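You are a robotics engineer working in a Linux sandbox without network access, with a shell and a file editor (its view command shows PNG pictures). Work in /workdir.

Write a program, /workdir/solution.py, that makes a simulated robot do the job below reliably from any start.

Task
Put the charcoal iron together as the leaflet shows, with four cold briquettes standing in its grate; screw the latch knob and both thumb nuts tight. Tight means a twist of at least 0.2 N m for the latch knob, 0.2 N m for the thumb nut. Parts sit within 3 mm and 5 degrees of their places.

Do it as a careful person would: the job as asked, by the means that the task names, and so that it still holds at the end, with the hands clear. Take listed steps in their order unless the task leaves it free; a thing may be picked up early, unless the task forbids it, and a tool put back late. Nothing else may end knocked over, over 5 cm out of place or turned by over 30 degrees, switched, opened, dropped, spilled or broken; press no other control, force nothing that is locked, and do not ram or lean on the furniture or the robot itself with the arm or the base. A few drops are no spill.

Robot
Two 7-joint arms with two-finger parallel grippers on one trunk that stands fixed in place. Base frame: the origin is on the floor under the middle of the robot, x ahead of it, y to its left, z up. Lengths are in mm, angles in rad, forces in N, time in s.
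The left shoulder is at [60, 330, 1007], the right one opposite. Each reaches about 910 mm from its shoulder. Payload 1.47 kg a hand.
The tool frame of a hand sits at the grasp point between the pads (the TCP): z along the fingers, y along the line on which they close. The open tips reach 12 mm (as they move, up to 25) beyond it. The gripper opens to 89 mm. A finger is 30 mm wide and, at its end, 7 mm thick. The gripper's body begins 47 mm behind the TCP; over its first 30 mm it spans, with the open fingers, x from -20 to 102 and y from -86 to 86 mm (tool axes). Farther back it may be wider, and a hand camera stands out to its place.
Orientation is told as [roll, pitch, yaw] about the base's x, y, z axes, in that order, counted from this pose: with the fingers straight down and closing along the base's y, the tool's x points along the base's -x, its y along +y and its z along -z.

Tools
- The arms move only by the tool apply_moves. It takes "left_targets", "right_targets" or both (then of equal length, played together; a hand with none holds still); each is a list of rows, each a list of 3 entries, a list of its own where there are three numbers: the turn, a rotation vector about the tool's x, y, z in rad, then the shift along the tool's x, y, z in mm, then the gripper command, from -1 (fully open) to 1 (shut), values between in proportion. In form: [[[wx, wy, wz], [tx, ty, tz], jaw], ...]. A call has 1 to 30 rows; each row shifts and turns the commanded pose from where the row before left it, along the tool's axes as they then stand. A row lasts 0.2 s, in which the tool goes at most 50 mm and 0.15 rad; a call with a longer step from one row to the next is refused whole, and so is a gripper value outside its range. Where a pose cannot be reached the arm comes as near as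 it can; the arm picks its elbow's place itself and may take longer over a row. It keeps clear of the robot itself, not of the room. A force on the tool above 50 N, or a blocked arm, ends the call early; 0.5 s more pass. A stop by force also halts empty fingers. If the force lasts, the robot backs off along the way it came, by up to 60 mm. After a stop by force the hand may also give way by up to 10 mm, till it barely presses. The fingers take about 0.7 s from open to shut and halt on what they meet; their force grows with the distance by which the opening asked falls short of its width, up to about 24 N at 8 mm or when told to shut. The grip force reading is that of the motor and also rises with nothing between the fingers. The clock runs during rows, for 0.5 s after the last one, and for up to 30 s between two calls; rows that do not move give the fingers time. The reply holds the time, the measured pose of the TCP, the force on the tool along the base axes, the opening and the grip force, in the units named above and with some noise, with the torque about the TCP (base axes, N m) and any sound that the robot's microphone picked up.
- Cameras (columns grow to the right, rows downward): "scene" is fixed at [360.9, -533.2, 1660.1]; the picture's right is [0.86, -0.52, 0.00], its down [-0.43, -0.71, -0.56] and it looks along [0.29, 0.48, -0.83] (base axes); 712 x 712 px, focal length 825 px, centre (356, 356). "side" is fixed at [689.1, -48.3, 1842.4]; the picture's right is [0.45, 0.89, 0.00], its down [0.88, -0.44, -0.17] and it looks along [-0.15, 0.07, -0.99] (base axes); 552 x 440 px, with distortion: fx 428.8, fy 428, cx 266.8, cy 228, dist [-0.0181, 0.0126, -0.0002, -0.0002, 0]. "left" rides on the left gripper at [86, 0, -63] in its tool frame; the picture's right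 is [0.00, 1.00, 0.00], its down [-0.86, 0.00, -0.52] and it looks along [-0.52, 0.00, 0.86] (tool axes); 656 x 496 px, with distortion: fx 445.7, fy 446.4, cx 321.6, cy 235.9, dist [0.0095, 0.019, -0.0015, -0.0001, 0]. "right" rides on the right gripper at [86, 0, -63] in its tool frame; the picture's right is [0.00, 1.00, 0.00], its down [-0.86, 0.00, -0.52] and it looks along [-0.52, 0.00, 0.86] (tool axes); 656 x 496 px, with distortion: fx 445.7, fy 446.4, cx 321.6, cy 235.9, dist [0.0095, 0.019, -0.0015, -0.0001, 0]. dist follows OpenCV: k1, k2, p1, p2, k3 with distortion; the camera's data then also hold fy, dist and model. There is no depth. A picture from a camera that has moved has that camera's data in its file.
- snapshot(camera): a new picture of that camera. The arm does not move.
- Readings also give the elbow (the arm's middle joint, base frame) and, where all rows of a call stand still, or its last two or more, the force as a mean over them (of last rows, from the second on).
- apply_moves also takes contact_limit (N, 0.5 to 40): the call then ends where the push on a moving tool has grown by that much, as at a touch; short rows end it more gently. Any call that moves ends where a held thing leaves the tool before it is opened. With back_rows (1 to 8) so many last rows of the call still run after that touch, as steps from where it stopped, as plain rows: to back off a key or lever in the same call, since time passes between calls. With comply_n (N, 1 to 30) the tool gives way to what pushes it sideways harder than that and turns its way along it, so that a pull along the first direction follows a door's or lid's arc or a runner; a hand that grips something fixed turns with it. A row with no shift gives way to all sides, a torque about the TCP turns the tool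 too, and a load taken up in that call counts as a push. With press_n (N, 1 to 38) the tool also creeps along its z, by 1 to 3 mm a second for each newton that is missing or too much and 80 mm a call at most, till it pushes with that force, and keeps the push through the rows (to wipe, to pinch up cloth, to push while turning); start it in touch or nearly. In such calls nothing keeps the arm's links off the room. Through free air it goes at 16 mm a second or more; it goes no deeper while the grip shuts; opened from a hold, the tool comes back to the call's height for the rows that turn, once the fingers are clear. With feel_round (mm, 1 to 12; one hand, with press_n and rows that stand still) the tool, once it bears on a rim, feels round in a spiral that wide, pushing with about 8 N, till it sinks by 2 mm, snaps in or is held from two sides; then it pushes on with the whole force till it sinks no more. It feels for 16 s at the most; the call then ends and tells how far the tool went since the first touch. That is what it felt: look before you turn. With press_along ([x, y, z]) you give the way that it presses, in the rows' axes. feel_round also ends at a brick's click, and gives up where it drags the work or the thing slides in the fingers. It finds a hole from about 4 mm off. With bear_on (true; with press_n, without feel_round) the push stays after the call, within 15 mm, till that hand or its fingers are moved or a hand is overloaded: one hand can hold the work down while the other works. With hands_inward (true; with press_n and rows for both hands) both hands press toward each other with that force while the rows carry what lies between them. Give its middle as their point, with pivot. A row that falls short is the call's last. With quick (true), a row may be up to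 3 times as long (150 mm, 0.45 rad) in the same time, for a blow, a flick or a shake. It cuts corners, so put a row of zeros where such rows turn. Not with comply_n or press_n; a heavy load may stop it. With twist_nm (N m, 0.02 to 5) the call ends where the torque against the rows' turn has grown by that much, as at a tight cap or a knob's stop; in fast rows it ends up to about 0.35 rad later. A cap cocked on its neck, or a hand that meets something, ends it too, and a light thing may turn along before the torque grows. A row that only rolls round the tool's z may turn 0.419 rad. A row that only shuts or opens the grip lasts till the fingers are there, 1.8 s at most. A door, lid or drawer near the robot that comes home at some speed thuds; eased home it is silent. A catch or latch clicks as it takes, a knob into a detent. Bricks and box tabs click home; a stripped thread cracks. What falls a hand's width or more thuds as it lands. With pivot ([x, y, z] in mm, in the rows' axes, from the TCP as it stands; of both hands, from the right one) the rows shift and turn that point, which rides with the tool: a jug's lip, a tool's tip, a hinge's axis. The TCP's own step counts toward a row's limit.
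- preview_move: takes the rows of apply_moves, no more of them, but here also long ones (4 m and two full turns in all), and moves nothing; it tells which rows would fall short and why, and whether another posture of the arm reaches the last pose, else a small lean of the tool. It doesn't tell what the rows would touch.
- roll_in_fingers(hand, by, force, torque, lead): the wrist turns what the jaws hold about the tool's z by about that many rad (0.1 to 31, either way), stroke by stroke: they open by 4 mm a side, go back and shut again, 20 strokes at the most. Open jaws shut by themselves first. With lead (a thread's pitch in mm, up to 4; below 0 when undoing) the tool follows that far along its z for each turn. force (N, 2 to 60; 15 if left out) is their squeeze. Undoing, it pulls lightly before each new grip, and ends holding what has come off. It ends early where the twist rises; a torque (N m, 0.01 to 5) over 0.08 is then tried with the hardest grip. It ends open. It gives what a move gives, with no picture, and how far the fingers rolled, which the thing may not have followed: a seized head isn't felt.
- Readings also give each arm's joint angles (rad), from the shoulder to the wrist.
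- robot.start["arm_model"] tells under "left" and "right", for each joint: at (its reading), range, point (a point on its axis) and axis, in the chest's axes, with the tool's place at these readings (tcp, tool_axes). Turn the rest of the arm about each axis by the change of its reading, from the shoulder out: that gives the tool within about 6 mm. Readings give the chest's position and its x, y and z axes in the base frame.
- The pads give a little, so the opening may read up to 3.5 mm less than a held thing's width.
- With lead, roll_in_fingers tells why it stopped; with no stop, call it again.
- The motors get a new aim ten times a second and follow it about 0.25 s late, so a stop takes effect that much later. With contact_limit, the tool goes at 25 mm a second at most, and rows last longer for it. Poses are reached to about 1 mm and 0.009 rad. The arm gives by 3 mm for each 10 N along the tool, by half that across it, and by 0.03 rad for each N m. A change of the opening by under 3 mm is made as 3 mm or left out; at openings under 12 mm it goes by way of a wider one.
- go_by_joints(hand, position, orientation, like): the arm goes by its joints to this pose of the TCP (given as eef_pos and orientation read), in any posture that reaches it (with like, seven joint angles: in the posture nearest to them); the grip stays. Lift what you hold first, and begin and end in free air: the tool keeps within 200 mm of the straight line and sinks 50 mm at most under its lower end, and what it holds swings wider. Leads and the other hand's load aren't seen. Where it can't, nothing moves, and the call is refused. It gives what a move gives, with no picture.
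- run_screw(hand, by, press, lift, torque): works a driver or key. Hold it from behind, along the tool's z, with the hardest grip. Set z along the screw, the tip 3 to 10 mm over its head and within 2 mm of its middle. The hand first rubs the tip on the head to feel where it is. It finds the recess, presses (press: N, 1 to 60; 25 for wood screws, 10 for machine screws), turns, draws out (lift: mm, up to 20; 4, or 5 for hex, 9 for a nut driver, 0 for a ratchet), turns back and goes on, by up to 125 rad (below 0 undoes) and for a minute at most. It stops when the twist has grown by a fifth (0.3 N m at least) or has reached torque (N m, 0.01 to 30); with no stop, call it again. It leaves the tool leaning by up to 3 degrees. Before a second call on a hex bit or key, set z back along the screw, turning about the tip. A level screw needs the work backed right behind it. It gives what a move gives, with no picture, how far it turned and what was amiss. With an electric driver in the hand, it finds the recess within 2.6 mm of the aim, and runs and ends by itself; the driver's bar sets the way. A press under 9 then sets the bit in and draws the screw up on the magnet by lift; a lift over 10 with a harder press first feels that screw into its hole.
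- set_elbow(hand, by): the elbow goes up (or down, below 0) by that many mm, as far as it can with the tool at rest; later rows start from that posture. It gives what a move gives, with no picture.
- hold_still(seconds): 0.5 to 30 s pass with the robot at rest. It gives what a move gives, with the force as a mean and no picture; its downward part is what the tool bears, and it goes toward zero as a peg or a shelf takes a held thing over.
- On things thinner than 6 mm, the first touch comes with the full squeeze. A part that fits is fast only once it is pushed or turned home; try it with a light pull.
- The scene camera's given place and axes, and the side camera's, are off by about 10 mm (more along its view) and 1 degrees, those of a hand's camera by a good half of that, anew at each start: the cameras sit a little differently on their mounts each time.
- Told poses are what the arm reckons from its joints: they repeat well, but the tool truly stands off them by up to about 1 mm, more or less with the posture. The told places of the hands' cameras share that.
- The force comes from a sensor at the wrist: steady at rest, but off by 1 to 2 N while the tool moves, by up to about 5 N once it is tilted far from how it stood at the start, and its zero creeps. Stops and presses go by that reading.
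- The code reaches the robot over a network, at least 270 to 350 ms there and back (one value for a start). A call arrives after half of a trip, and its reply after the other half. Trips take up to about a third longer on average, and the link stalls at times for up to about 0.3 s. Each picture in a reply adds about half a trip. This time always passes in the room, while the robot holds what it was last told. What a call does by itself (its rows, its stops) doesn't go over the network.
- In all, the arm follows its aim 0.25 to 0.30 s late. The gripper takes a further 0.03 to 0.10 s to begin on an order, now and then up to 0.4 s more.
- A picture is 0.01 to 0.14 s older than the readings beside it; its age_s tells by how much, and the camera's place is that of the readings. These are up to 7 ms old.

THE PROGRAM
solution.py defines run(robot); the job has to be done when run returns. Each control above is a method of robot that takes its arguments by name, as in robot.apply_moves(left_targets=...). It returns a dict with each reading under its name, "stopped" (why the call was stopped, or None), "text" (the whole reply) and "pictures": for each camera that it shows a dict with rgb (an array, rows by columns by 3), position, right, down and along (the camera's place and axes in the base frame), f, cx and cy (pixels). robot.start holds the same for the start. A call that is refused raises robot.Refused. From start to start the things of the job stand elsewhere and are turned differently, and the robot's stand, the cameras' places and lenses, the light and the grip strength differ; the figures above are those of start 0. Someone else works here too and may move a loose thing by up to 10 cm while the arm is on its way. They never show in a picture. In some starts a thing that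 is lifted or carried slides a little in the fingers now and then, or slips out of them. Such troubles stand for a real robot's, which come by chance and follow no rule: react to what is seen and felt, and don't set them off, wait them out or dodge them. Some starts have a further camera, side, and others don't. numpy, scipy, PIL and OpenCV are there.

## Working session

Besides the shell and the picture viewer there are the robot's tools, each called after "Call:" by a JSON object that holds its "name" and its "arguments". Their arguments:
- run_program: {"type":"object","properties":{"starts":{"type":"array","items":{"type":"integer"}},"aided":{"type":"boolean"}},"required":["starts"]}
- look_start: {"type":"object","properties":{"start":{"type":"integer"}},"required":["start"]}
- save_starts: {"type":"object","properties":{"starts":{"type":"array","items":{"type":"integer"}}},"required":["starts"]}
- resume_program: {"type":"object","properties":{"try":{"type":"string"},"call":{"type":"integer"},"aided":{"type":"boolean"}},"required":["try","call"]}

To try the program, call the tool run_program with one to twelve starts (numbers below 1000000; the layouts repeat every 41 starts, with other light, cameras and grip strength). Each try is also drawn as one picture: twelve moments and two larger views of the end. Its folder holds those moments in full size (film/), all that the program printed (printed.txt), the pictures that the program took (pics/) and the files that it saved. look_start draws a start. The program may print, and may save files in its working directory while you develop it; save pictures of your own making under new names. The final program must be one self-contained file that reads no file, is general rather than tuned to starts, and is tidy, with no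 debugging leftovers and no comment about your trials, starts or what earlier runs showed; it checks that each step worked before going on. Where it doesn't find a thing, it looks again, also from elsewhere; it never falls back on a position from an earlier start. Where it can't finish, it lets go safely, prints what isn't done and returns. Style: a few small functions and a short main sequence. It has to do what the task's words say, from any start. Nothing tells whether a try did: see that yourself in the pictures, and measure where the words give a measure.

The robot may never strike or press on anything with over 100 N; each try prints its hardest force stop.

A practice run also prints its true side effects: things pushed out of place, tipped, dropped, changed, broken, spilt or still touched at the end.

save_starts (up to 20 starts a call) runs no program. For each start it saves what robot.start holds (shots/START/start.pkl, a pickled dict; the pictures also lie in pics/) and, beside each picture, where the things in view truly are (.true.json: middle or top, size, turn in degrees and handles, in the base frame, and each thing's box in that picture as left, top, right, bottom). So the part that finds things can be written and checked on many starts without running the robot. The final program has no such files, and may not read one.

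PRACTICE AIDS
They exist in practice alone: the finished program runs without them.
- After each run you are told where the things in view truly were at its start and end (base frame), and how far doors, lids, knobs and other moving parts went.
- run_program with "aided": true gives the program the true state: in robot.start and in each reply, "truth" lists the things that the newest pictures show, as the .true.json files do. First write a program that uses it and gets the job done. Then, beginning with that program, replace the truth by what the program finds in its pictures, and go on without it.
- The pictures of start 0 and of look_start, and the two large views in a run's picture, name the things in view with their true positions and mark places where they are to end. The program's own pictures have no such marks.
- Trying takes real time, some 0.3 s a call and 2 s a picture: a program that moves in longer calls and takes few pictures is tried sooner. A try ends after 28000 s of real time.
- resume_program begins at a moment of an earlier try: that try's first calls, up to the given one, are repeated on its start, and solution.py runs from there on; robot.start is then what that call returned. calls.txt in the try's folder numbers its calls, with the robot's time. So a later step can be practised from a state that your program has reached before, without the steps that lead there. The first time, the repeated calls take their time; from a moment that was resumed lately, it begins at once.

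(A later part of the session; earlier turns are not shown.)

```bash
cd /workdir; cat dev/src/1_*.py dev/src/2_*.py
```

```text
"""Assembles the charcoal iron in the order of its leaflet.

Poses are 4 x 4 matrices in the base frame, lengths are in mm. Every part has a model made of
convex solids, which is fitted to the edges in the hand cameras' pictures and also serves to
plan grasps and paths that touch nothing else.
"""
import itertools
from collections import namedtuple
from functools import lru_cache

import cv2
import numpy as np
from numpy.linalg import inv, norm
from scipy.interpolate import CubicSpline
from scipy.spatial import ConvexHull
from scipy.spatial.transform import Rotation


class Setback(Exception):
    """A step did not work and may be tried again."""


# ---------------------------------------------------------------- geometry

def pose(shift=(0, 0, 0), turn=(0, 0, 0)):
    matrix = np.eye(4)
    matrix[:3, :3] = Rotation.from_rotvec(turn).as_matrix()
    matrix[:3, 3] = shift
    return matrix


def frame(axes, origin):
    return pose(origin, Rotation.from_matrix(np.transpose(axes)).as_rotvec())


def at(x=0.0, y=0.0, z=0.0):
    return pose((x, y, z))


def spun(axis, degrees):
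    return pose(turn=np.eye(3)["xyz".index(axis)] * np.radians(degrees))


def vector(matrix):
    """Shift and rotation vector of a pose."""
    return np.r_[matrix[:3, 3], Rotation.from_matrix(matrix[:3, :3]).as_rotvec()]


def moved(matrix, points):
    return points @ matrix[:3, :3].T + matrix[:3, 3]


def lean(matrix):
    """Degrees between a pose's z axis and the vertical."""
    return np.degrees(np.arccos(np.clip(matrix[2, 2], -1, 1)))


def heading(matrix):
    return np.degrees(np.arctan2(matrix[1, 0], matrix[0, 0]))


def ramp(value, low, high):
    return np.clip((value - low) / (high - low), 0, 1)


def circle(radius, x=0.0, y=0.0, corners=24):
    angle = np.arange(corners) * 2 * np.pi / corners
    return np.c_[x + radius * np.cos(angle), y + radius * np.sin(angle)]


def prism(outline, bottom, top):
    return np.array([(x, y, z) for x, y in outline for z in (bottom, top)])


def box(x0, x1, y0, y1, z0, z1):
    return np.array(list(itertools.product((x0, x1), (y0, y1), (z0, z1))), float)


def lathe(profile, x=0.0):
    return np.array([(*point, z) for radius, z in profile for point in circle(radius, x)])


def rounded(length, width, radius):
    return np.concatenate([circle(radius, a * (length / 2 - radius), b * (width / 2 - radius))
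                           for a in (1, -1) for b in (1, -1)])


def boat(stations, half_widths):
    x = np.linspace(stations[0], stations[-1], 20)
    y = CubicSpline(stations, half_widths)(x)
    return np.r_[np.c_[x, y], np.c_[x, -y]]


def skin(corners, spacing):
    """Points about that far apart on the surface of a convex solid."""
    points = []
    for triangle in corners[ConvexHull(corners).simplices]:
        steps = int(2 * np.ptp(triangle, axis=0).max() / spacing) + 1
        a, b = np.tril_indices(steps + 1)
        points.append(np.c_[steps - a, a - b, b] / steps @ triangle)
    points = np.concatenate(points)
    return np.r_[corners, points[np.unique(np.round(points / spacing), axis=0, return_index=True)[1]]]


BRASS, DARK, BROWN, STEEL, WOOD, PAPER = range(6)
EDGE = np.dtype([("point", float, 3), ("along", float, 3), ("faces", float, (2, 3)),
                 ("length", float), ("colour", int), ("solid", int)])


class Shape:
    """Convex solids as (colour, corners), with round holes as (radius, x, y, z, facing)."""

    def __init__(self, solids, holes=(), spacing=3.0):
        hulls = [ConvexHull(corners) for _, corners in solids]
        planes = [np.unique(hull.equations.round(4), axis=0) for hull in hulls]
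        self.planes = np.concatenate(planes)
        self.first = np.cumsum([0] + [len(p) for p in planes[:-1]])
        self.colours = np.array([colour for colour, _ in solids])
        self.solids = [hull.points[hull.vertices] for hull in hulls]
        self.corners = np.concatenate(self.solids)
        self.middle = (self.corners.min(0) + self.corners.max(0)) / 2
        self.radius = norm(self.corners - self.middle, axis=1).max()
        edges = np.array([(*edge, self.colours[k], k) for k, hull in enumerate(hulls)
                          for edge in self._hull_edges(hull, spacing)], EDGE)
        rims = [((x + radius * c, y + radius * s, z), (-s, c, 0), [(0, 0, facing)] * 2, radius / 2, 0, -1)
                for radius, x, y, z, facing in holes for c, s in circle(1, corners=12)]
        self.edges = np.r_[edges[~self._seams(edges)], np.array(rims, EDGE)]

    @staticmethod
    def _hull_edges(hull, spacing):
        for face, neighbours in enumerate(hull.neighbors):
            for k, other in enumerate(neighbours):
                normals = hull.equations[[face, other], :3]
                if other > face and normals[0] @ normals[1] < 0.99999:
                    a, b = hull.points[np.delete(hull.simplices[face], k)]
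                    length = norm(b - a)
                    count = max(1, round(length / spacing))
                    for i in range(count):
                        yield a + (b - a) * (i + 0.5) / count, (b - a) / length, normals, length / count

    def _seams(self, edges):
        """Which edges only mark where one solid runs on into another."""
        across = edges["faces"][:, 0] - edges["faces"][:, 1]
        across *= 0.3 / norm(across, axis=1, keepdims=True)
        inside = edges["point"] - 0.05 * edges["faces"].sum(1)
        foreign = np.arange(len(self.first)) != edges["solid"][:, None]
        return (((self.gaps(inside + across) < 0) | (self.gaps(inside - across) < 0)) & foreign).any(1)

    def gaps(self, points):
        """How far each point lies outside each solid, below 0 when inside."""
        return np.maximum.reduceat(points @ self.planes[:, :3].T + self.planes[:, 3], self.first, 1)

    def entries(self, eye, points, swell=-0.03):
        """Where the ray from the eye (0) to each point (1) enters each solid; inf for a miss."""
        near = self.planes[:, :3] @ eye + self.planes[:, 3] - swell
        far = points @ self.planes[:, :3].T + self.planes[:, 3] - swell
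        crossing = near / (near - far + 1e-12)
        enter = np.maximum.reduceat(np.where(far < near, crossing, 0), self.first, 1)
        leave = np.minimum.reduceat(np.where(far < near, 9, crossing), self.first, 1)
        return np.where(enter < leave, enter, np.inf)

    def seen_from(self, eye):
        """The edges that show from a point, and which of them are outlines."""
        edges = self.edges
        front = np.einsum("nij,nj->ni", edges["faces"], eye - edges["point"]) > 0
        sharp = (edges["faces"][:, 0] * edges["faces"][:, 1]).sum(1) < 0.75
        outline = front[:, 0] != front[:, 1]
        shown = outline | (front[:, 0] & (sharp | (edges["solid"] < 0)))
        shown[shown] = self.entries(eye, edges["point"][shown]).min(1) > 0.997
        return edges[shown], outline[shown]

# ---------------------------------------------------------------- the parts and the hand

CAMERA = pose((86.7, -0.7, -62.8), np.radians((-24.42, -24.42, 87.53)))
TABLE, BOARD_THICKNESS = 740.0, 12.0
RIM, LID_THICKNESS = 70.0, 3.0
NOSE_STUD, REAR_PIN, LID_STUDS, STUD_TOP = 89.0, -119.9, (-95.5, 34.5), 98.0
RINGS = (-74.2, -38.2, 33.8, 69.8)


def stud(x, radius, bottom, top):
    return lathe([(radius, bottom), (radius, top - 1), (radius - 1, top)], x)


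def board_shape():
    pegs = [lathe([(4, 0), (4, 12)]) + (x, -118, 0) for x in (-125, -65)]
    rails = [box(x - 5, x + 5, 22, 68, 0, 9) for x in (242, 338)]
    return Shape([(WOOD, box(-430, 430, -160, 160, -BOARD_THICKNESS, 0))] + [(BROWN, rest) for rest in pegs + rails], spacing=8)


def body_shape():
    stations = (-126.6, -50, 0, 50, 90, 123.7)
    widths = np.array((58.8, 62.8, 58.5, 44.1, 24.3, 1.9))
    width = CubicSpline(stations, widths)

    def wall(profile, side):
        return np.array([(x, side * (width(x) - inset), z) for x, z in profile for inset in (0, 5.55)])

    def block(*ends):
        return np.array([(x, side * width(x), z) for x in ends for side in (1, -1) for z in (8, RIM)])

    teeth = -99.5 + 16 * np.arange(11)
    profiles = [[(x - 8, 8), (x + 8, 8), (x - 8, 61), (x + 8, 61), (x - 2.25, RIM), (x + 2.25, RIM)] for x in teeth]
    profiles += [[(-114.1, 8), (-114.1, RIM), (-107.5, 8), (-107.5, 61)],
                 [(68.5, 8), (68.5, 61), (74.25, RIM), (90, RIM), (90, 8)], [(90, 8), (90, RIM), (106.5, 8), (106.5, RIM)]]
    brass = [prism(boat((-127.7, *stations[1:-1], 124.5), widths + 1), 0, 10), block(-126.6, -114.1),
             block(106.5, 123.7), stud(NOSE_STUD, 4, 8, 85), stud(REAR_PIN, 3, RIM, 80)]
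    return Shape([(BRASS, solid) for solid in brass + [wall(p, side) for p in profiles for side in (1, -1)]])


def lid_shape():
    plate = prism(boat((-127.1, -50, 0, 50, 90, 127.6), (60.4, 64, 59.8, 45.9, 26.5, 1.4)), 0, LID_THICKNESS)
    bead = prism(boat((-124.2, -50, 0, 50, 90, 121.4), (56.4, 60, 55.8, 41.9, 22.5, 0.3)), LID_THICKNESS, 3.3)
    solids = [(BRASS, plate), (BRASS, bead), (BRASS, lathe([(12, 3), (12, 16)], np.mean(LID_STUDS)))]
    for x in LID_STUDS:
        solids += [(BRASS, lathe([(8, 3), (8, 16)], x)), (STEEL, stud(x, 4, 16, STUD_TOP))]
    return Shape(solids, [(4.6, NOSE_STUD, 0, 3.4, 1), (3.8, REAR_PIN, 0, 3.4, 1)])


def grate_shape():
    plate = prism(boat((-93.4, -30, 20, 60, 93.5), (53.3, 55.6, 51.2, 40, 24.5)), 3, 8)
    solids = [plate, box(-13.7, 9.3, -5.7, 5.7, 8, 45.3)] + [lathe([(17, 8), (17, 13)], x) for x in RINGS]
    vents = [(4.9, -80.2 + 19 * k, side * (36 if k < 7 else 31), 8, 1) for k in range(8) for side in (1, -1)]
    return Shape([(DARK, solid) for solid in solids], vents + [(15.6, x, 0, 13, 1) for x in RINGS])


def bar_shape(colour, length, width, corner, height):
    return Shape([(colour, prism(rounded(length, width, corner), 0, height))],
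                 [(4.55, x, 0, z, facing) for x in (-65, 65) for z, facing in ((0, -1), (height, 1))])


def turned_shape(sections, bore, *ends):
    return Shape([(colour, lathe(profile)) for colour, profile in sections],
                 [(bore, 0, 0, z, 1 if z else -1) for z in ends], spacing=2.5)


SHAPES = {
    "board": board_shape(),
    "leaflet": Shape([(PAPER, moved(at(z=9.5) @ spun("x", -31), box(-210, 210, 0, 1, 0, 297)))], spacing=8),
    "body": body_shape(),
    "lid": lid_shape(),
    "grate": grate_shape(),
    "shield": bar_shape(STEEL, 160, 50, 18, 3),
    "handle": bar_shape(BROWN, 164, 28, 12, 22),
    "briquette": turned_shape([(DARK, [(12.6, 0), (13.6, 0.9), (14, 2), (14, 38), (13.6, 39.1), (12.6, 40)])], 3.5, 0, 40),
    "knob": turned_shape([(BRASS, [(8.6, 0), (8.6, 11.7), (4.7, 18)]),
                          (BROWN, [(4.7, 18), (13.8, 21), (13.8, 33), (4.7, 37)])], 4.2, 0),
    "pillar": turned_shape([(BRASS, [(9.9, 0), (9.9, 4.7), (7.8, 7.5)]), (BRASS, [(7.8, 37.5), (9.9, 40.3), (9.9, 45)]),
                            (BRASS, [(7.8, 7.5), (9.3, 15), (10, 22.5), (9.3, 30), (7.8, 37.5)])], 4.1, 0, 45),
    "nut": turned_shape([(BRASS, [(7, 0), (7, 4.5)]), (BRASS, [(13.5, 4.5), (13.5, 14)])], 3.8, 0, 14),
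}


def tip(width):
    """How far the finger tips reach beyond the TCP."""
    return np.sqrt(55 ** 2 - (width / 2 - 8.5) ** 2) - 29.7


def finger_solids(width):
    out, back = 55 - 0.15 * width, -63 - 0.16 * width
    linkage = [(x, y, z) for x in (-12, 12) for y, z in ((3, -37), (18, -37), (out, back), (out, -85), (0, -85))]
    solids = [box(-15.5, 15.5, 0, 7.5, -40, 0), box(-8, 8, 0, 14, -45, -12), np.array(linkage)]
    return [(solid + (0, width / 2, tip(width))) * (1, side, 1) for solid in solids for side in (1, -1)]


@lru_cache(None)
def fingers(width):
    return Shape([(DARK, solid) for solid in finger_solids(width)], spacing=50)


@lru_cache(None)
def hand_points(width):
    """Points all over the hand, its camera and the wrist, in the tool frame."""
    palm = np.r_[box(-24, 24, -50, 50, -50, -45), box(-37, 37, -50, 50, -150, -145)]
    camera = np.r_[moved(CAMERA, box(-13, 13, -9, 17, -30, -4)), box(30, 40, -10, 10, -128, -116)]
    solids = finger_solids(width) + [camera, box(-59, -30, -25, 25, -118, -81), palm, lathe([(42, -270), (42, -150)])]
    spacings = [3.5] * 4 + [6] * 4 + [8, 20]
    return np.concatenate([skin(*pair) for pair in zip(solids, spacings)]).astype(np.float32)


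class Thing:
    """A part, or another thing on the table, and where it is taken to be."""

    def __init__(self, kind, place):
        self.kind, self.shape, self.pose = kind, SHAPES[kind], place
        self.loose = kind not in ("board", "leaflet", "body")
        self._drawn = None, None

    def middle(self):
        return moved(self.pose, self.shape.middle)

    def tops(self):
        """The cells of a room that the thing covers, and its height in each."""
        if self._drawn[0] is not self.pose:
            cells = Room.cells(moved(self.pose, self.shape.corners))
            window = tuple(slice(axis.min(), axis.max() + 2) for axis in cells)
            x, y = np.mgrid[window]
            ground = moved(inv(self.pose), np.c_[x.ravel(), y.ravel(), 0 * x.ravel()] + Room.CORNER)
            eye = moved(inv(self.pose), self.middle() * (1, 1, 0) + (0, 0, 1e6))
            depths = [self.shape.entries(eye, part, 0).min(1) for part in np.array_split(ground, 20)]
            self._drawn = self.pose, (window, 1e6 * (1 - np.concatenate(depths).reshape(x.shape)))
        return self._drawn[1]


class Room:
    """How high the table and the things on it stand, millimetre by millimetre."""
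    CORNER, SIZE = np.array([0, -900, 0]), (1300, 1800)

    def __init__(self, table, things):
        self.table = table
        self.heights = {0: np.full(self.SIZE, table, np.float32)}
        for thing in things:
            window, tops = thing.tops()
            self.heights[0][window] = np.maximum(self.heights[0][window], tops[:self.SIZE[0] - window[0].start])

    @classmethod
    def cells(cls, points):
        return tuple(np.clip((points[..., k] - (cls.CORNER[k] - 0.5)).astype(np.int32), 0, cls.SIZE[k] - 2) for k in (0, 1))

    def height(self, points, margin=0):
        """The greatest height within a margin of each point."""
        if margin not in self.heights:
            disc = cv2.getStructuringElement(cv2.MORPH_ELLIPSE, (5, 5))
            self.heights[margin] = cv2.dilate(self.heights[0], disc, iterations=margin // 2)
        return self.heights[margin][self.cells(points)]

    def gaps(self, poses, points, margin):
        """For each pose, how far its points could sink before one comes within the margin of something."""
        gaps = []
        for some in np.array_split(np.asarray(poses, np.float32).reshape(-1, 4, 4), np.size(poses) // 3200 + 1):
            placed = points.astype(np.float32) @ some[:, :3, :3].transpose(0, 2, 1) + some[:, None, :3, 3]
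            gaps.append((placed[..., 2] - self.height(placed, margin)).min(1))
        return np.concatenate(gaps)
```

```bash
cd /workdir; cat dev/src/3_*.py dev/src/4_*.py
```

```text
# ---------------------------------------------------------------- fitting models to pictures

WOOD_HUE = 0.19, 0.31
VIEW_SPREAD = np.array([0.1, 0.1, 0.1, 4e-4, 4e-4, 4e-4])
SIZE_SPREAD = 0.012


def colour_maps(rgb, cast):
    """Contrast channels, how much each pixel looks like each material, and the cast left on the wood."""
    smooth = cv2.GaussianBlur(rgb.astype(np.float32), (0, 0), 0.9)
    red, green, blue = np.log(smooth + 14).transpose(2, 0, 1)
    redness, yellowness = red - green - cast[0], green - blue - cast[1]
    dimness = np.percentile(green, 80) - green
    glare = ramp(smooth[..., 1], 232, 246) * ramp(redness, 0.06, 0.03)
    brass = np.maximum(ramp(yellowness - 0.9 * redness, 0.25, 0.4), 0.8 * glare)
    dark = ramp(dimness, 0.55, 0.9) * ramp(yellowness, 0.36, 0.22)
    brown = ramp(redness - 0.55 * yellowness, 0.06, 0.13) * ramp(redness, 0.13, 0.2)
    steel = ramp(yellowness, 0.14, 0.07) * ramp(redness, -0.08, -0.04) * (1 - dark)
    wood = ramp(yellowness, 0.17, 0.24) * (1 - brass) * (1 - brown) * (1 - dark)
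    paper = ramp(dimness, 0.3, 0.1) * ramp(yellowness, 0.25, 0.18)
    contrast = np.dstack([(smooth.mean(2) / 255) ** 0.7, 1.5 * redness, 0.7 * yellowness])
    cast = [np.median(np.r_[hue[wood > 0.5] - usual, 0]) for hue, usual in zip((redness, yellowness), WOOD_HUE)]
    return contrast.astype(np.float32), np.stack([brass, dark, brown, steel, wood, paper]).astype(np.float32), cast


def sample(image, pixels):
    return cv2.remap(image, np.ascontiguousarray(pixels, np.float32), None, cv2.INTER_LINEAR, borderMode=cv2.BORDER_REPLICATE)


class View:
    """One picture of a hand camera."""

    def __init__(self, arm, picture):
        self.arm, self.joints, self.width = arm, arm.joints, arm.width
        self.focal = np.array([picture["f"], picture.get("fy", picture["f"])])
        self.centre = np.array([picture["cx"], picture["cy"]])
        lens = np.c_[np.r_[np.diag(self.focal), [[0, 0]]], [*self.centre, 1]]
        rgb = cv2.undistort(picture["rgb"], lens, np.array(picture.get("dist", np.zeros(5)), float))
        self.size = np.array(rgb.shape[1::-1])
        arm.cast = arm.cast or colour_maps(rgb, (0, 0))[2]
        self.contrast, self.materials, _ = colour_maps(rgb, arm.cast)
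        self.told = frame([picture["right"], picture["down"], picture["along"]], picture["position"])
        self.update()

    def update(self):
        """Works the arm's present calibration into the poses of tool and camera."""
        self.tool = self.arm.correction(self.joints) @ self.told @ inv(CAMERA)
        self.pose = self.tool @ self.arm.camera()
        self.fingers = fingers(round(self.width)), self.tool

    def project(self, local):
        return local[..., :2] / np.maximum(local[..., 2:], 1) * self.focal + self.centre

    def shows(self, points, screens):
        """Which points lie in the picture, clear of the fingers and of (shape, pose) screens."""
        local = moved(inv(self.pose), points)
        pixels = self.project(local)
        shown = (local[:, 2] > 45) & (pixels > 9).all(1) & (pixels < self.size - 9).all(1)
        eye = self.pose[:3, 3]
        depths = norm(points - eye, axis=1)
        rays = (points - eye) / depths[:, None]
        for shape, place in (self.fingers, *screens):
            toward = moved(place, shape.middle) - eye
            close = shown & ((rays @ toward) ** 2 > toward @ toward - (shape.radius + 2) ** 2)
            if close.any():
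                back = inv(place)
                entries = shape.entries(moved(back, eye), moved(back, points[close]), 0.7).min(1)
                shown[close] = (1 - entries) * depths[close] < 2.5
        return shown

    def uncovered(self, screens):
        """The pixels that show neither the fingers nor one of the screens."""
        mask = np.pad(np.ones(self.size[::-1] - 20, np.float32), 10)
        for shape, place in (self.fingers, *screens):
            for solid in shape.solids:
                points = moved(inv(self.pose) @ place, solid)
                if points[:, 2].max() > 45:
                    pixels = np.clip(self.project(points), -9000, 9000).astype(np.int32)
                    cv2.fillConvexPoly(mask, cv2.convexHull(pixels), 0)
        return cv2.erode(mask, np.ones((5, 5)))

    def contours(self, shape, place, screens):
        """Visible edges, their points as the camera has them, outward normals and lengths in pixels."""
        local = inv(self.pose) @ place
        edges, outline = shape.seen_from(inv(local)[:3, 3])
        shown = self.shows(moved(place, edges["point"]), screens)
        edges, outline = edges[shown], outline[shown]
        points = moved(local, edges["point"])
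        pixels = self.project(points)
        along = self.project(points + 0.1 * edges["along"] @ local[:3, :3].T) - pixels
        outward = self.project(points + 0.1 * edges["faces"].sum(1) @ local[:3, :3].T) - pixels
        scale = norm(along, axis=1) + 1e-9
        normals = np.c_[-along[:, 1], along[:, 0]] / scale[:, None]
        normals *= np.where((normals * outward).sum(1) < 0, -1, 1)[:, None]
        return np.where(outline, edges["colour"], -1), points, normals, 10 * scale * edges["length"]

    def responses(self, colours, pixels, normals, blur):
        """For each edge at each of its pixels: the contrast across it, and how well the colours suit."""
        pixels, normals = pixels.astype(np.float32), normals[:, None].astype(np.float32)
        strength = norm(sample(self.contrast, pixels + blur * normals) - sample(self.contrast, pixels - blur * normals), axis=2)
        fitting = np.full_like(strength, 0.55)
        for colour in set(colours) - {-1}:
            inside, outside = (sample(self.materials[colour], (pixels + step * normals)[colours == colour]) for step in (-3, 3))
            fitting[colours == colour] = (0.3 + 0.7 * inside) * (1 - 0.6 * outside)
        return strength, fitting

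    def match(self, shape, place, screens, reach):
        """For each visible edge: its point, normal, offset to the edge found, weight and length."""
        colours, points, normals, lengths = self.contours(shape, place, screens)
        if not len(points):
            return points, normals, lengths, lengths, lengths
        lines = self.project(points)[:, None] + normals[:, None] * np.arange(-reach - 1, reach + 2)[:, None]
        strength, fitting = self.responses(colours, lines, normals, 1)
        before, here, after = strength[:, :-2], strength[:, 1:-1], strength[:, 2:]
        steps = np.arange(-reach, reach + 1)
        merit = (here >= np.maximum(before, after)) * here / (here + 0.08) * fitting[:, 1:-1]
        best = np.arange(len(points)), (merit * np.exp(-0.5 * (steps / reach) ** 2)).argmax(1)
        bend = np.minimum(before[best] + after[best] - 2 * here[best], -1e-6)
        offsets = steps[best[1]] + np.clip(0.5 * (before[best] - after[best]) / bend, -0.5, 0.5)
        weights = ramp(here[best], 0.015, 0.06) * (merit[best] > 0) * ramp(fitting[:, 1:-1][best], 0, 0.6)
        return points, normals, offsets, weights, np.minimum(lengths, 12)

    def equations(self, shape, place, screens, reach, size_spread=0.0):
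        """Normal equations of the edge offsets for a small move of the shape in the camera's frame.

        A shape whose size is in doubt may seem nearer or further than it is.
        """
        points, normals, offsets, weights, lengths = self.match(shape, place, screens, reach)
        outward = (normals * (self.project(points) - self.centre)).sum(1)
        slope = np.c_[normals * self.focal, -outward] / points[:, 2:]
        rows = np.c_[slope, np.cross(points, slope)]
        weights = weights * lengths / 25 / (1 + (offsets / (0.3 * reach)) ** 2) * min(1, 4 / reach)
        matrix = rows.T @ (rows * weights[:, None])
        nearer = size_spread * np.r_[moved(inv(self.pose) @ place, shape.middle), 0, 0, 0]
        trust = inv(np.eye(6) + matrix @ (np.diag(VIEW_SPREAD ** 2) + np.outer(nearer, nearer)))
        return trust @ matrix, trust @ rows.T @ (weights * offsets)


def adjoint(matrix):
    """Carries a small move, as shift and turn, out of a pose's own frame."""
    turn = matrix[:3, :3]
    return np.block([[turn, np.cross(matrix[:3, 3], turn.T).T], [np.zeros((3, 3)), turn]])


def spreads(across, up, tilt, turn):
    """Standard deviations of a pose, from millimetres and degrees."""
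    return np.r_[across, across, up, np.radians([tilt, tilt, turn])]


def fit(shape, place, views, screens, reaches, spread, axes=np.eye(4)):
    """The pose near a given one that suits the views best; the spread is told along the axes."""
    centre = at(*moved(place, shape.middle)) @ pose(turn=vector(axes)[3:])
    start = inv(centre) @ place
    change = np.zeros(6)
    for reach in reaches:
        matrix, side = np.diag(spread ** -2.0), -change / spread ** 2
        for view in views:
            lever = adjoint(inv(view.pose) @ centre @ at(*change[:3]))
            rows, offsets = view.equations(shape, place, screens, reach, SIZE_SPREAD)
            matrix, side = matrix + lever.T @ rows @ lever, side + lever.T @ offsets
        step = np.linalg.solve(matrix, side)
        change = np.r_[change[:3] + step[:3], vector(pose(turn=step[3:]) @ pose(turn=change[3:]))[3:]]
        place = centre @ pose(change[:3], change[3:]) @ start
    return place


def support(shape, place, views, screens):
    """The share of the shape's visible edges that the views bear out."""
    found, expected = 0, 40
    for view in views:
        _, _, offsets, weights, lengths = view.match(shape, place, screens, 3)
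        found += (weights * np.exp(-0.5 * (offsets / 1.1) ** 2)) @ lengths
        expected += lengths.sum()
    return found / expected


def screens_for(things, *left_out):
    return [(thing.shape, thing.pose) for thing in things if thing not in left_out]


def calibrate(arms, things, views, reaches):
    """Fits the cameras' mounts, the joints' offsets and the poses of the things all together."""
    spread = np.r_[np.tile(np.r_[[5] * 3, [0.01] * 3, [0.004] * 6], len(arms)), np.tile(spreads(30, 30, 3, 10), len(things))]
    for reach in reaches:
        matrix, side = np.diag(spread ** -2.0), np.zeros(len(spread))
        side[:12 * len(arms)] = -np.concatenate([arm.calibration for arm in arms]) / spread[:12 * len(arms)] ** 2
        for view, (k, thing) in itertools.product(views, enumerate(things)):
            rows, offsets = view.equations(thing.shape, thing.pose, screens_for(things, thing), reach)
            _, pivots, axes = (array[0] for array in view.arm.chain(view.joints))
            twists = np.c_[np.cross(pivots, axes), axes][:6].T
            lever = np.c_[-np.eye(6), -adjoint(inv(view.pose)) @ twists, adjoint(inv(view.pose) @ thing.pose)]
            used = np.r_[12 * arms.index(view.arm) + np.arange(12), 12 * len(arms) + 6 * k + np.arange(6)]
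            matrix[np.ix_(used, used)] += lever.T @ rows @ lever
            side[used] += lever.T @ offsets
        steps = np.linalg.solve(matrix, side)
        for arm, step in zip(arms, steps[:12 * len(arms)].reshape(-1, 12)):
            arm.calibration += step
        for thing, step in zip(things, steps[12 * len(arms):].reshape(-1, 6)):
            thing.pose = thing.pose @ pose(step[:3], step[3:])
        for view in views:
            view.update()

# ---------------------------------------------------------------- finding things

CELL = 4
GRID = np.stack(np.mgrid[150:1000:CELL, -780:700:CELL], -1).astype(float)
ROUND_PARTS = {"briquette": 4, "knob": 1, "pillar": 2, "nut": 2}
TWO_ENDED = "briquette", "pillar", "shield", "handle"
SLICES = {"board": (WOOD, -1, 0), "body": (BRASS, 40, 40), "lid": (BRASS, 1, 3), "grate": (DARK, 6, 8),
          "shield": (STEEL, 1, 12), "handle": (BROWN, 11, 15), "briquette": (DARK, 20, 3),
          "knob": (BROWN, 27, 6), "pillar": (BRASS, 22, 3), "nut": (BRASS, 7, 3)}


def top_view(views, material, level, screens):
    """How much each cell of the grid, at that height, looks like the material."""
    points = np.dstack([GRID, np.full(GRID.shape[:2], level)])
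    total, count = np.full(GRID.shape[:2], 0.1), 1.5
    for view in views:
        pixels = view.project(moved(inv(view.pose), points))
        shown = sample(view.uncovered(screens), pixels)
        total, count = total + shown * sample(view.materials[material], pixels), count + shown
    return (total / count).astype(np.float32)


@lru_cache(None)
def template(kind, tilt):
    """Weights on the grid for the rim of a slice through the part, against the ground around it."""
    (material, height, _), shape = SLICES[kind], SHAPES[kind]
    reach = int(shape.radius / CELL) + 6
    x, y = np.mgrid[-reach:reach + 1, -reach:reach + 1] * CELL
    points = moved(at(z=height) @ spun("y", -tilt), np.c_[x.ravel(), y.ravel(), 0 * x.ravel()])
    gaps = shape.gaps(points)[:, shape.colours == material].min(1).reshape(x.shape)
    inside = (gaps < 0) & (cv2.distanceTransform((gaps < 0).astype(np.uint8), cv2.DIST_L2, 3) < 7)
    around = (gaps > 3) & (gaps < 13)
    return (inside / inside.sum() - around / around.sum()).astype(np.float32)


def likely_places(kind, views, level, screens, count):
    """Level poses where a slice through the part suits the top view best."""
    material, height, above = SLICES[kind]
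    shape, seen = SHAPES[kind], top_view(views, material, level + above, screens)
    attitudes = [(0, yaw) for yaw in np.arange(0, 180 if kind == "board" else 360, 450 / shape.radius)]
    if kind in ROUND_PARTS:
        attitudes = [(0, 0)] + [(90, yaw) for yaw in range(0, 180, 30)]
    turns, scores = [spun("z", yaw) @ spun("y", tilt) @ at(z=-height) for tilt, yaw in attitudes], []
    for tilt, yaw in attitudes:
        plain = template(kind, tilt)
        turn = cv2.getRotationMatrix2D((len(plain) // 2, len(plain) // 2), yaw, 1)
        scores.append(cv2.filter2D(seen, -1, cv2.warpAffine(plain, turn, plain.shape)))
    best, which = np.max(scores, 0), np.argmax(scores, 0)
    peaks = np.argwhere((best == cv2.dilate(best, np.ones((7, 7)))) & (best > 0.12))
    peaks = sorted(map(tuple, peaks), key=lambda peak: -best[peak])[:count]
    return [at(*GRID[peak], level + above) @ turns[which[peak]] for peak in peaks]


def nearest_views(point, views, screens, count):
    """The closest views that show a point."""
    showing = [view for view in views if view.shows(point[None], screens)[0]]
    return sorted(showing, key=lambda view: norm(view.pose[:3, 3] - point))[:count]


def variants(kind, place):
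    """Poses to try at a likely place: the ways a round part stands, leans or lies, or small turns."""
    if kind not in ROUND_PARTS:
        return [place @ spun("z", yaw) for yaw in range(-6, 7, 2)]
    pivot = at(z=SLICES[kind][1])
    return [at(*(place @ pivot)[:3, 3]) @ spun("z", yaw) @ spun("y", tilt) @ inv(pivot)
            for tilt, step in ((0, 360), (30, 60), (60, 45), (90, 20)) for yaw in range(0, 360, step)]


def scan(kind, place, views, screens, room):
    """Slides a pose over the ground to where its edges best meet those of the views. Gives the score and the pose."""
    shape, shifts = SHAPES[kind], np.mgrid[-20:21:2, -20:21:2, :1].reshape(3, -1).T.astype(np.float32)
    if kind in ROUND_PARTS:
        corners = moved(place, shape.corners[::3])[:, None] + shifts
        shifts[:, 2] = (room.height(corners) - corners[..., 2]).max(0)
    scores, expected = 0 * shifts[:, 0], 40
    for view in views:
        contours = view.contours(shape, place, screens)
        colours, points, normals, lengths = (array[::len(array) // 50 + 1] for array in contours)
        if len(points):
            strength, fitting = view.responses(colours, view.project(points[:, None] + shifts @ view.pose[:3, :3]), normals, 2)
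            scores, expected = scores + lengths @ (strength / (strength + 0.08) * fitting), expected + lengths.sum()
    return scores.max() / expected, at(*shifts[scores.argmax()]) @ place


def best_fit(kind, place, views, screens, room):
    """The pose near a likely place that the views bear out best, and its support."""
    shape = SHAPES[kind]
    scanned = sorted((scan(kind, guess, views, screens, room) for guess in variants(kind, place)), key=lambda pair: -pair[0])
    fitted = [fit(shape, guess, views, screens, (9, 7, 5, 4, 3, 3), spreads(5, 4, 12, 12)) for _, guess in scanned[:4]]
    return max(((support(shape, guess, views, screens), guess) for guess in fitted), key=lambda pair: pair[0])


def settled(kind, place, views, screens, room):
    """Sets a part that nearly stands upright or lies flat exactly so; others stay as they were fitted."""
    shape, is_round = SHAPES[kind], kind in ROUND_PARTS
    if kind in TWO_ENDED and place[2, 2] < 0:
        place = place @ upended(shape)
    if lean(place) < (25 if is_round else 3):
        attitude = spun("z", heading(place))
    elif is_round and abs(lean(place) - 90) < 6:
        attitude = spun("z", heading(place @ spun("y", -90))) @ spun("y", 90)
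    else:
        return place
    level = at(*moved(place, shape.middle)) @ attitude @ at(*-shape.middle)
    gap = room.gaps(level, shape.corners, 0)[0]
    level = at(z=-gap) @ level if abs(gap) < 3 and kind not in ("grate", "shield") else level
    level = fit(shape, level, views, screens, (5, 4, 3), spreads(2, 0.1, 0.05, 2))
    leans = 12 < lean(place) < 25 and support(shape, place, views, screens) > support(shape, level, views, screens) + 0.04
    return place if leans else level


def upended(shape):
    return at(*shape.middle) @ spun("y", 180) @ at(*-shape.middle)


def candidates(kind, count, views, others, room, hunches=()):
    """Up to so many places apart from one another that look like the part, as (support, pose), best first."""
    shape, screens = SHAPES[kind], screens_for(others)
    level = room.table + BOARD_THICKNESS
    covering = screens_for(thing for thing in others if thing.kind != "board")
    rated, apart = [], []
    for place in [*hunches, *likely_places(kind, views, level, covering, 2 * count + 3)]:
        near = nearest_views(moved(place, shape.middle) + (0, 0, 10), views, screens, 5)
        if len(near) > 1:
            quality, place = best_fit(kind, place, near, screens, room)
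            rated.append((quality, settled(kind, place, near, screens, room)))
    for quality, place in sorted(rated, key=lambda pair: -pair[0]):
        if all(norm(moved(place, shape.middle) - moved(other, shape.middle)) > 18 for _, other in apart):
            apart.append((quality, place))
    return apart[:count]


def leaflet_place(board, views, screens):
    """Where the leaflet stands behind the board."""
    shape, foot = SHAPES["leaflet"], board @ at(0, 225, -BOARD_THICKNESS)
    guesses = [foot @ at(x, y) @ spun("z", yaw) for x in (-30, 0, 30) for y in range(-40, 41, 16) for yaw in (-8, -3, 3, 8)]
    views = sorted(views, key=lambda view: -len(view.contours(shape, foot, screens)[0]))[:4]
    guesses = [fit(shape, guess, views, screens, (20, 12, 8, 4), spreads(20, 1, 0.2, 5)) for guess in guesses]
    return max(guesses, key=lambda guess: support(shape, guess, views, screens))
```

```bash
cd /workdir; cat dev/src/5_*.py dev/src/6_*.py
```

```text
# ---------------------------------------------------------------- the arms

FULL_WIDTH = 88.8
DOWNWARD = spun("y", 180)
STILL = [0, 0, 0]


def hand_pose(yaw, tilt=0.0):
    """The tool turned about the vertical, then tilted so that its camera rises."""
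    return spun("z", yaw) @ DOWNWARD @ spun("y", tilt)


def headroom(tools, points, room):
    """How far the tool must rise from each pose to be clear of everything around."""
    return np.maximum(50, 15 - room.gaps(tools, points, 20))


class Arm:
    """An arm with its calibration. The robot's own poses are called told, all others are true.

    Its wrist keeps out of the barred balls, where the other arm stands and rests.
    """

    def __init__(self, robot, name):
        self.robot, self.name = robot, name
        model = robot.start["arm_model"][name]
        chest = frame(robot.start["chest axes"], robot.start["chest position"])
        self.pivots, self.axes = moved(chest, np.array(model["point"])), np.array(model["axis"]) @ chest[:3, :3].T
        self.axes /= norm(self.axes, axis=1, keepdims=True)
        self.zero, self.zero_tool = np.array(model["at"]), chest @ frame(model["tool_axes"], model["tcp"])
        self.low, self.high = np.array(model["range"]).T
        self.side = np.sign(self.pivots[0, 1])
        self.rest = at(300, 480 * self.side, 1090) @ hand_pose(-90 * self.side)
        self.barred = [(point * (1, -1, 1), 240) for point in (self.pivots[0], self.rest[:3, 3] + (0, 0, 100))]
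        self.calibration, self.cast = np.zeros(12), None
        self.load = self.grasp = self.origin = None
        self.read(robot.start)
        self.aim, self.opening = self.told, self.width

    def chain(self, joints):
        """For rows of joint angles: the tool's pose, and each joint's pivot and axis."""
        joints = np.atleast_2d(joints)
        link, pivots, axes = np.tile(np.eye(4), (len(joints), 1, 1)), [], []
        for angle, pivot, axis in zip((joints - self.zero).T[..., None, None], self.pivots, self.axes):
            pivots.append(link[:, :3, :3] @ pivot + link[:, :3, 3])
            axes.append(link[:, :3, :3] @ axis)
            cross = np.cross(np.eye(3), axis)
            link[:, :3, :3] = link[:, :3, :3] @ (np.eye(3) + np.sin(angle) * cross + (1 - np.cos(angle)) * cross @ cross)
            link[:, :3, 3] = pivots[-1] - link[:, :3, :3] @ pivot
        return link @ self.zero_tool, np.stack(pivots, 1), np.stack(axes, 1)

    def correction(self, joints):
        """What makes a told pose true, given the calibrated offsets of the first six joints."""
        told, true = self.chain([joints, joints + np.r_[self.calibration[6:], 0]])[0]
        return true @ inv(told)

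    def camera(self):
        return CAMERA @ pose(self.calibration[:3], self.calibration[3:6])

    def solve(self, targets, joints, rounds=14):
        """Joint angles for the targets near the given ones, and how awkward they are (inf: out of reach)."""
        joints = np.array(np.broadcast_to(joints, (len(targets), 7)))
        for remaining in range(rounds, 0, -1):
            tools, pivots, axes = self.chain(joints)
            turns = Rotation.from_matrix(targets[:, :3, :3] @ tools[:, :3, :3].transpose(0, 2, 1)).as_rotvec()
            error = np.c_[(targets - tools)[:, :3, 3] / 300, turns][..., None]
            columns = np.concatenate([np.cross(axes, tools[:, None, :3, 3] - pivots) / 300, axes], 2)
            rows = columns.transpose(0, 2, 1)
            cramped = np.maximum(self.low + 0.45 - joints, 0) - np.maximum(joints - self.high + 0.45, 0)
            step = (cramped - 0.2 * joints * (0, 0, 1, 0, 1, 0, 0))[..., None] * (remaining > 5)
            step = (step + columns @ np.linalg.solve(rows @ columns + 1e-3 * np.eye(6), error - rows @ step))[..., 0]
            joints += step / np.maximum(1, np.abs(step).max(1, keepdims=True) / 0.6)
            joints = np.clip(joints, self.low + 0.12, self.high - 0.12)
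        twist = np.abs(joints[:, [2, 4]])
        cost = twist.sum(1) + 4 * ramp(joints[:, 3], 1.0, 0.55) + 2 * ramp(np.abs(joints[:, 6]), 2.4, 3)
        fine = (300 * norm(error, axis=(1, 2)) < 1.5) & (joints[:, 3] > 0.55) & (twist < 1.3).all(1)
        for point, radius in self.barred:
            fine &= norm(pivots[:, 4] - point, axis=1) > radius
        return joints, np.where(fine, cost, np.inf)

    def postures(self, targets, room):
        """The easiest posture for each target that keeps the forearm off the room, and its cost."""
        away = targets[:, :3, 3] - 245 * targets[:, :3, 2] - self.pivots[0]
        seeds = np.tile([0, 0.2, 0, 1.7, 0, 1.3, 0], (3, len(targets), 1))
        seeds[..., 0] = np.arctan2(away[:, 1], away[:, 0]) * self.axes[0, 2]
        seeds[..., 6] = [[-2], [0], [2]]
        joints, cost = self.solve(np.tile(targets, (3, 1, 1)), seeds.reshape(-1, 7), 22)
        pivots = self.chain(joints)[1]
        forearm = np.linspace(pivots[:, 3], pivots[:, 4], 8)
        cost[(forearm[..., 2] - room.height(forearm, 50)).min(0) < 70] = np.inf
        best = cost.reshape(3, -1).argmin(0) * len(targets) + np.arange(len(targets))
        return joints[best], cost[best]

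    def effort(self, tools, heights, room):
        """How awkward it is to reach each pose and to rise from it by its height."""
        joints, cost = self.postures(tools, room)
        raised = tools.copy()
        raised[:, 2, 3] += heights
        return np.maximum(cost, self.solve(raised, joints)[1])

    def read(self, reply):
        turn = Rotation.from_euler("xyz", reply[f"{self.name}_orientation"]).as_rotvec()
        self.told = pose(reply[f"{self.name}_eef_pos"], turn) @ DOWNWARD
        self.joints, self.width = np.array(reply[f"{self.name}_joint angles"]), reply[f"{self.name}_width"]
        self.force, self.torque = np.array(reply[f"{self.name}_ft_force"]), np.array(reply[f"{self.name}_torque"])

    def tool(self):
        return self.correction(self.joints) @ self.told

    def aimed(self):
        return self.correction(self.joints) @ self.aim

    def finish(self, reply, aim):
        """Takes in a reply. Tells whether the call ran to its end and reached its aim."""
        self.read(reply)
        miss = np.inf if reply["stopped"] else norm(vector(inv(aim) @ self.told) * (1, 1, 1, 60, 60, 60))
        self.aim = aim if miss < 2.5 else self.told
        if self.load and self.width < GRIPS[self.load.kind][0] - 6:
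            raise Setback(f"the {self.load.kind} slipped out")
        return miss < 5

    def play(self, steps, **options):
        """Runs rows given as (step of the tool, opening)."""
        for first in range(0, len(steps), 30):
            aim, rows = self.aim, []
            for step, self.opening in steps[first:first + 30]:
                aim, change = aim @ step, vector(step)
                rows.append([change[3:].tolist(), change[:3].tolist(), max(-1.0, 1 - 2 * self.opening / FULL_WIDTH)])
            if not self.finish(self.robot.apply_moves(**{f"{self.name}_targets": rows}, **options), aim):
                return False
        return True

    def steps_to(self, target, stride=30):
        told = inv(self.correction(self.solve(target[None], self.joints, 4)[0][0])) @ target
        change = vector(inv(self.aim) @ told)
        turn = 0.4 if norm(change[3:5]) < 1e-3 and norm(change[:3]) < 1e-3 else 0.14
        count = int(max(norm(change[:3]) / stride, norm(change[3:]) / turn)) + 1
        way = [pose(*np.split(change * k / count, 2)) for k in range(count + 1)]
        return [(inv(a) @ b, self.opening) for a, b in zip(way, way[1:])]

    def move(self, target, stride=30, **options):
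        return self.play(self.steps_to(target, stride), **options)

    def press(self, seconds, **options):
        """Pushes straight down by feel."""
        self.play([(np.eye(4), self.opening)] * round(5 * seconds), press_along=(-self.told[2, :3]).tolist(), **options)
        self.aim = self.told

    def grip(self, width):
        self.play([(np.eye(4), width)] * 2)

    def outline(self):
        """Points on the hand and on what it holds, in the tool frame."""
        points = hand_points(round(max(self.width, self.opening)))
        return np.r_[points, moved(inv(self.grasp), self.load.shape.edges["point"])] if self.load else points

    def raised(self, joints, height):
        """A posture that much higher, drawn in toward the shoulder as far as the reach demands."""
        tool = self.chain(joints)[0][0]
        inward = (self.pivots[0] - tool[:3, 3]) * (1, 1, 0)
        targets = [pose(inward / norm(inward) * pull + (0, 0, height)) @ tool for pull in (0, 25, 50, 90, 140)]
        found, cost = self.solve(np.array(targets), joints)
        return found[cost.argmin()] if np.isfinite(cost.min()) else joints

    def travel(self, target, joints, room):
        """Goes by the joints to a pose, as low as the things on the way allow."""
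        for height in (0, 40, 90, 160, 240):
            corners = [self.raised(end, height) for end in (self.joints, joints) if height]
            way = [self.joints, *corners, joints]
            tools = self.chain(np.concatenate([np.linspace(a, b, 25) for a, b in zip(way, way[1:])]))[0]
            gaps = room.gaps(tools, self.outline(), 16)
            if gaps.min() > min(10, gaps[0] - 3) and gaps[25 if corners else 0:].min() > 10:
                for corner in corners:
                    self.swing(corner)
                return self.swing(joints, inv(self.correction(joints)) @ target)
        raise Setback(f"the {self.name} arm has no free way")

    def swing(self, joints, told=None, longest=2.0):
        """Follows the straight line in joint space, in pieces that the robot accepts."""
        if np.abs(joints - self.joints).max() > longest:
            self.swing((joints + self.joints) / 2, None, longest)
            return self.swing(joints, told, longest)
        told = self.chain(joints)[0][0] if told is None else told
        angles = Rotation.from_matrix((told @ DOWNWARD)[:3, :3]).as_euler("xyz")
        try:
            reply = self.robot.go_by_joints(hand=self.name, position=told[:3, 3].tolist(),
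                                            orientation=angles.tolist(), like=joints.tolist())
        except self.robot.Refused as refusal:
            span = np.abs(joints - self.joints).max()
            if span < 0.3:
                self.barred.append((self.chain(joints)[1][0, 4], 110))
                raise Setback(f"the {self.name} arm was refused a move: {refusal}") from None
            return self.swing(joints, told, 0.8 * span)
        if not self.finish(reply, told):
            raise Setback(f"the {self.name} arm did not arrive: {reply['stopped']}")

    def visit(self, target, room):
        joints, cost = self.postures(target[None], room)
        if np.isinf(cost[0]):
            raise Setback(f"the {self.name} arm cannot reach its aim")
        self.travel(target, joints[0], room)

    def hover(self, tool, room):
        """Goes to where a straight way down leads to the pose."""
        self.visit(at(z=headroom(tool, self.outline(), room)[0]) @ tool, room)

    def withdraw(self, room):
        self.move(at(z=headroom(self.tool(), self.outline(), room)[0]) @ self.aimed(), stride=12)

    def snap(self):
        self.read(self.robot.hold_still(seconds=0.5))
        return View(self, self.robot.snapshot(camera=self.name)["pictures"][self.name])

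    def viewpoint(self, point, yaw, tilt, distance, room):
        """The free and reachable way to look at a point that comes nearest to the one asked for."""
        changes = list(itertools.product((0, 20, -20, 45, -45, 80, -80, 130, -130), (0, 15, -15, 30), (0, 50, 100)))
        cameras = [hand_pose(yaw + turn, tilt + tip_up) @ CAMERA for turn, tip_up, _ in changes]
        for camera, (_, _, further) in zip(cameras, changes):
            camera[:3, 3] = point - (distance + further) * camera[:3, 2]
        tools = np.array(cameras) @ inv(CAMERA)
        joints, cost = self.postures(tools, room)
        cost += np.abs(changes) @ (1 / 25, 1 / 15, 1 / 40) + np.where(room.gaps(tools, self.outline(), 20) < 20, np.inf, 0)
        return cost.min(), tools[cost.argmin()], joints[cost.argmin()]



# ---------------------------------------------------------------- planning grasps

GRIPS = {"grate": (11.4, -2.2, 33), "lid": (24, np.mean(LID_STUDS), 11), "shield": (50, 0, 1.5), "handle": (28, 0, 11),
         "briquette": (28, 0, 24), "knob": (28, 0, 27), "pillar": (20, 0, 27), "nut": (27, 0, 9)}
PLAY = 11
Hop = namedtuple("Hop", "cost arm source grasp target")
NO_HOP = Hop(np.inf, None, None, None, None)


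def opening(kind):
    return round(GRIPS[kind][0] + PLAY)


@lru_cache(None)
def swept(kind):
    """Points of the open hand, and of the finger tips shut on the part."""
    shut = hand_points(round(GRIPS[kind][0]))
    return np.r_[hand_points(opening(kind)), shut[shut[:, 2] > 18]]


@lru_cache(None)
def family(kind, yaw, tilt):
    """The best tool poses of one direction in a part's frame, with a cost for a poor hold."""
    shape, (width, x, z) = SHAPES[kind], GRIPS[kind]
    pad = np.mgrid[-12:13, :1, -28:-1].reshape(3, -1).T + (0, width / 2 - 1.3, tip(width))
    rated = []
    for side, depth in itertools.product((0, 7, -7, 14, -14), (10, 7, 4.5, 2, 0.7, -0.5)):
        grasp = at(x, 0, z) @ hand_pose(yaw, tilt) @ at(side, 0, depth - tip(width))
        area = (shape.gaps(moved(grasp, pad)).min(1) < 0).sum()
        if area >= 20 and shape.gaps(moved(grasp, hand_points(opening(kind)))).min() > 2.5:
            rated.append((3 * ramp(area, 130, 20) + abs(side) / 10, grasp))
    rated = sorted(rated, key=lambda pair: pair[0])[:15]
    return np.array([grasp for _, grasp in rated]), np.array([cost for cost, _ in rated])


def directions(kind):
    """The yaws and tilts from which a part may be taken, straight ones first."""
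    tilts = [0, 15, -15, 30, -30]
    if kind in ROUND_PARTS:
        return [(0, tilt) for tilt in tilts + [45, -45, 52, 60, -60, 67, 75, -75, 90, -90, 105, -105, 120, -120]]
    return [(yaw, tilt) for tilt in tilts for yaw in range(0, 360, 15 if kind == "lid" else 180)]


def alike(kind, place):
    """The poses that show a part just as this one does, and let about level fingers take it."""
    if kind not in ROUND_PARTS:
        return np.array([place, place @ spun("z", 180)][:1 + (kind in TWO_ENDED)])
    if lean(place) < 8:
        return np.array([place @ spun("z", yaw) for yaw in range(0, 360, 15)])
    level = place @ spun("z", np.degrees(np.arctan2(place[2, 1], place[2, 0])))
    ends = [level, level @ upended(SHAPES[kind])][:1 + (kind in TWO_ENDED)]
    return np.array([end @ spun("z", yaw + roll) for end in ends for yaw in (0, 180) for roll in (0, 8, -8, 17, -17)])


def options(arms, kind, places, grasps, room, margin=2):
    """The cost, by arm, place and grasp, of holding a part there."""
    tools, points = places[:, None] @ grasps, swept(kind)
    gaps = room.gaps(tools, points, margin).reshape(tools.shape[:2])
    costs = np.where(gaps < 0.6 * margin - 0.5, np.inf, 4 * ramp(gaps, 2.5, 0) + 14 * np.abs(tools[..., 2, 1]))
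    costs = np.tile(costs, (len(arms), 1, 1))
    free = np.isfinite(costs[0]).any(1)
    if free.any():
        tools = tools[free]
        crowding = sum(cost * (room.gaps(tools, points, wide) < 0) for wide, cost in ((2, 4), (4, 3), (8, 1))).reshape(tools.shape[:2])
        heights = np.maximum(headroom(tools[:, 0], points, room), 15 - room.gaps(places[free], SHAPES[kind].edges["point"], 20))
        for arm, cost in zip(arms, costs):
            cost[free] += crowding + arm.effort(tools[:, 0], heights + 5, room)[:, None]
    return costs


def best_hop(arms, kind, place, targets, room, extra=0):
    """The cheapest way for one arm to take a part from its place to one of the targets."""
    best, sources = NO_HOP, alike(kind, place)
    for yaw, tilt in directions(kind):
        if abs(tilt) / 12 + 1 >= best.cost:
            break
        grasps, holds = family(kind, yaw, tilt)
        taking = options(arms, kind, sources, grasps, room) if len(grasps) else np.inf
        if np.isfinite(taking).any():
            giving = options(arms, kind, targets, grasps, room) + np.reshape(extra, (-1, 1))
            total = taking + giving.min(1, keepdims=True) + holds + abs(tilt) / 12
            arm, source, grasp = np.unravel_index(total.argmin(), total.shape)
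            if total.min() < best.cost:
                target = targets[giving[arm, :, grasp].argmin()]
                best = Hop(total.min(), arms[arm], sources[source], grasps[grasp], target)
    return best


def free_spots(board, radius, room):
    """Roomy places on the board, apart from one another, the handiest first."""
    spots = moved(board, np.mgrid[-400:401:15, -135:136:15, :1].reshape(3, -1).T)
    bare = np.abs(room.heights[0] - board[2, 3]) < 4
    space = cv2.distanceTransform((room.heights[0] < board[2, 3] + 4).astype(np.uint8), cv2.DIST_L2, 3)[Room.cells(spots)]
    usable = (cv2.distanceTransform(bare.astype(np.uint8), cv2.DIST_L2, 3)[Room.cells(spots)] > radius) & (space > radius + 15)
    merit = np.minimum(space - radius, 55) - 0.1 * norm(spots[:, :2] - (430, 0), axis=1)
    chosen = []
    for spot in spots[usable][np.argsort(-merit[usable])]:
        if all(norm(spot - other) > 70 for other in chosen):
            chosen.append(spot)
    return chosen[:10]


def standing_at(spot):
    return np.array([at(*spot) @ spun("z", yaw) for yaw in range(0, 360, 15)])


def lying_at(spot, kind):
    return np.array([at(*spot + (0, 0, GRIPS[kind][0] / 2)) @ spun("z", yaw) @ spun("y", 90) @ at(*-SHAPES[kind].middle) @ spun("z", roll)
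                     for yaw in range(0, 360, 30) for roll in (0, 180)])


def detour(arms, part, seats, board, room):
    """A hop to a spot on the board from which the seat is easier to reach, with the cost of both."""
    kind, best = part.kind, NO_HOP
    spots = free_spots(board, part.shape.radius, room)
    for spot in spots:
        first = best_hop(arms, kind, part.pose, standing_at(spot), room)
        cost = first.cost + best_hop(arms, kind, first.target, seats, room).cost if first.arm else np.inf
        best = first._replace(cost=cost + 2) if cost + 2 < best.cost else best
        if best.cost < 18:
            break
    if best.arm or not spots or kind not in ("briquette", "pillar", "knob"):
        return best
    lying = np.concatenate([lying_at(spot, kind) for spot in spots[:4]])
    onward = options(arms, kind, lying, family(kind, 0, 60)[0], room).min((0, 2)).reshape(-1, 2).min(1).repeat(2)
    return best_hop(arms, kind, part.pose, lying, room, onward + 20)


def stroke_window(arms, kind, tool, room):
    """The arm, the middle pose and the half angle for the longest free turns about the tool's axis."""
    tools = np.array([tool @ spun("z", yaw) for yaw in range(0, 360, 5)])
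    free = room.gaps(tools, hand_points(opening(kind)), 4) > 1
    halves = 5 * (np.cumprod([np.roll(free, k) & np.roll(free, -k) for k in range(18)], 0).sum(0) - 1)
    rated = []
    for arm in arms:
        joints = arm.postures(tools, room)[0]
        reach = np.minimum(halves, np.degrees(arm.high[6] - np.abs(joints[:, 6])) - 15)
        cost = arm.effort(tools, headroom(tools, swept(kind), room), room) + np.where(reach < 20, np.inf, -reach / 10)
        rated.append((cost.min(), arm, tools[cost.argmin()], reach[cost.argmin()]))
    cost, *window = min(rated, key=lambda option: option[0])
    if np.isinf(cost):
        raise Setback(f"there is no room to turn the {kind}")
    return window
```

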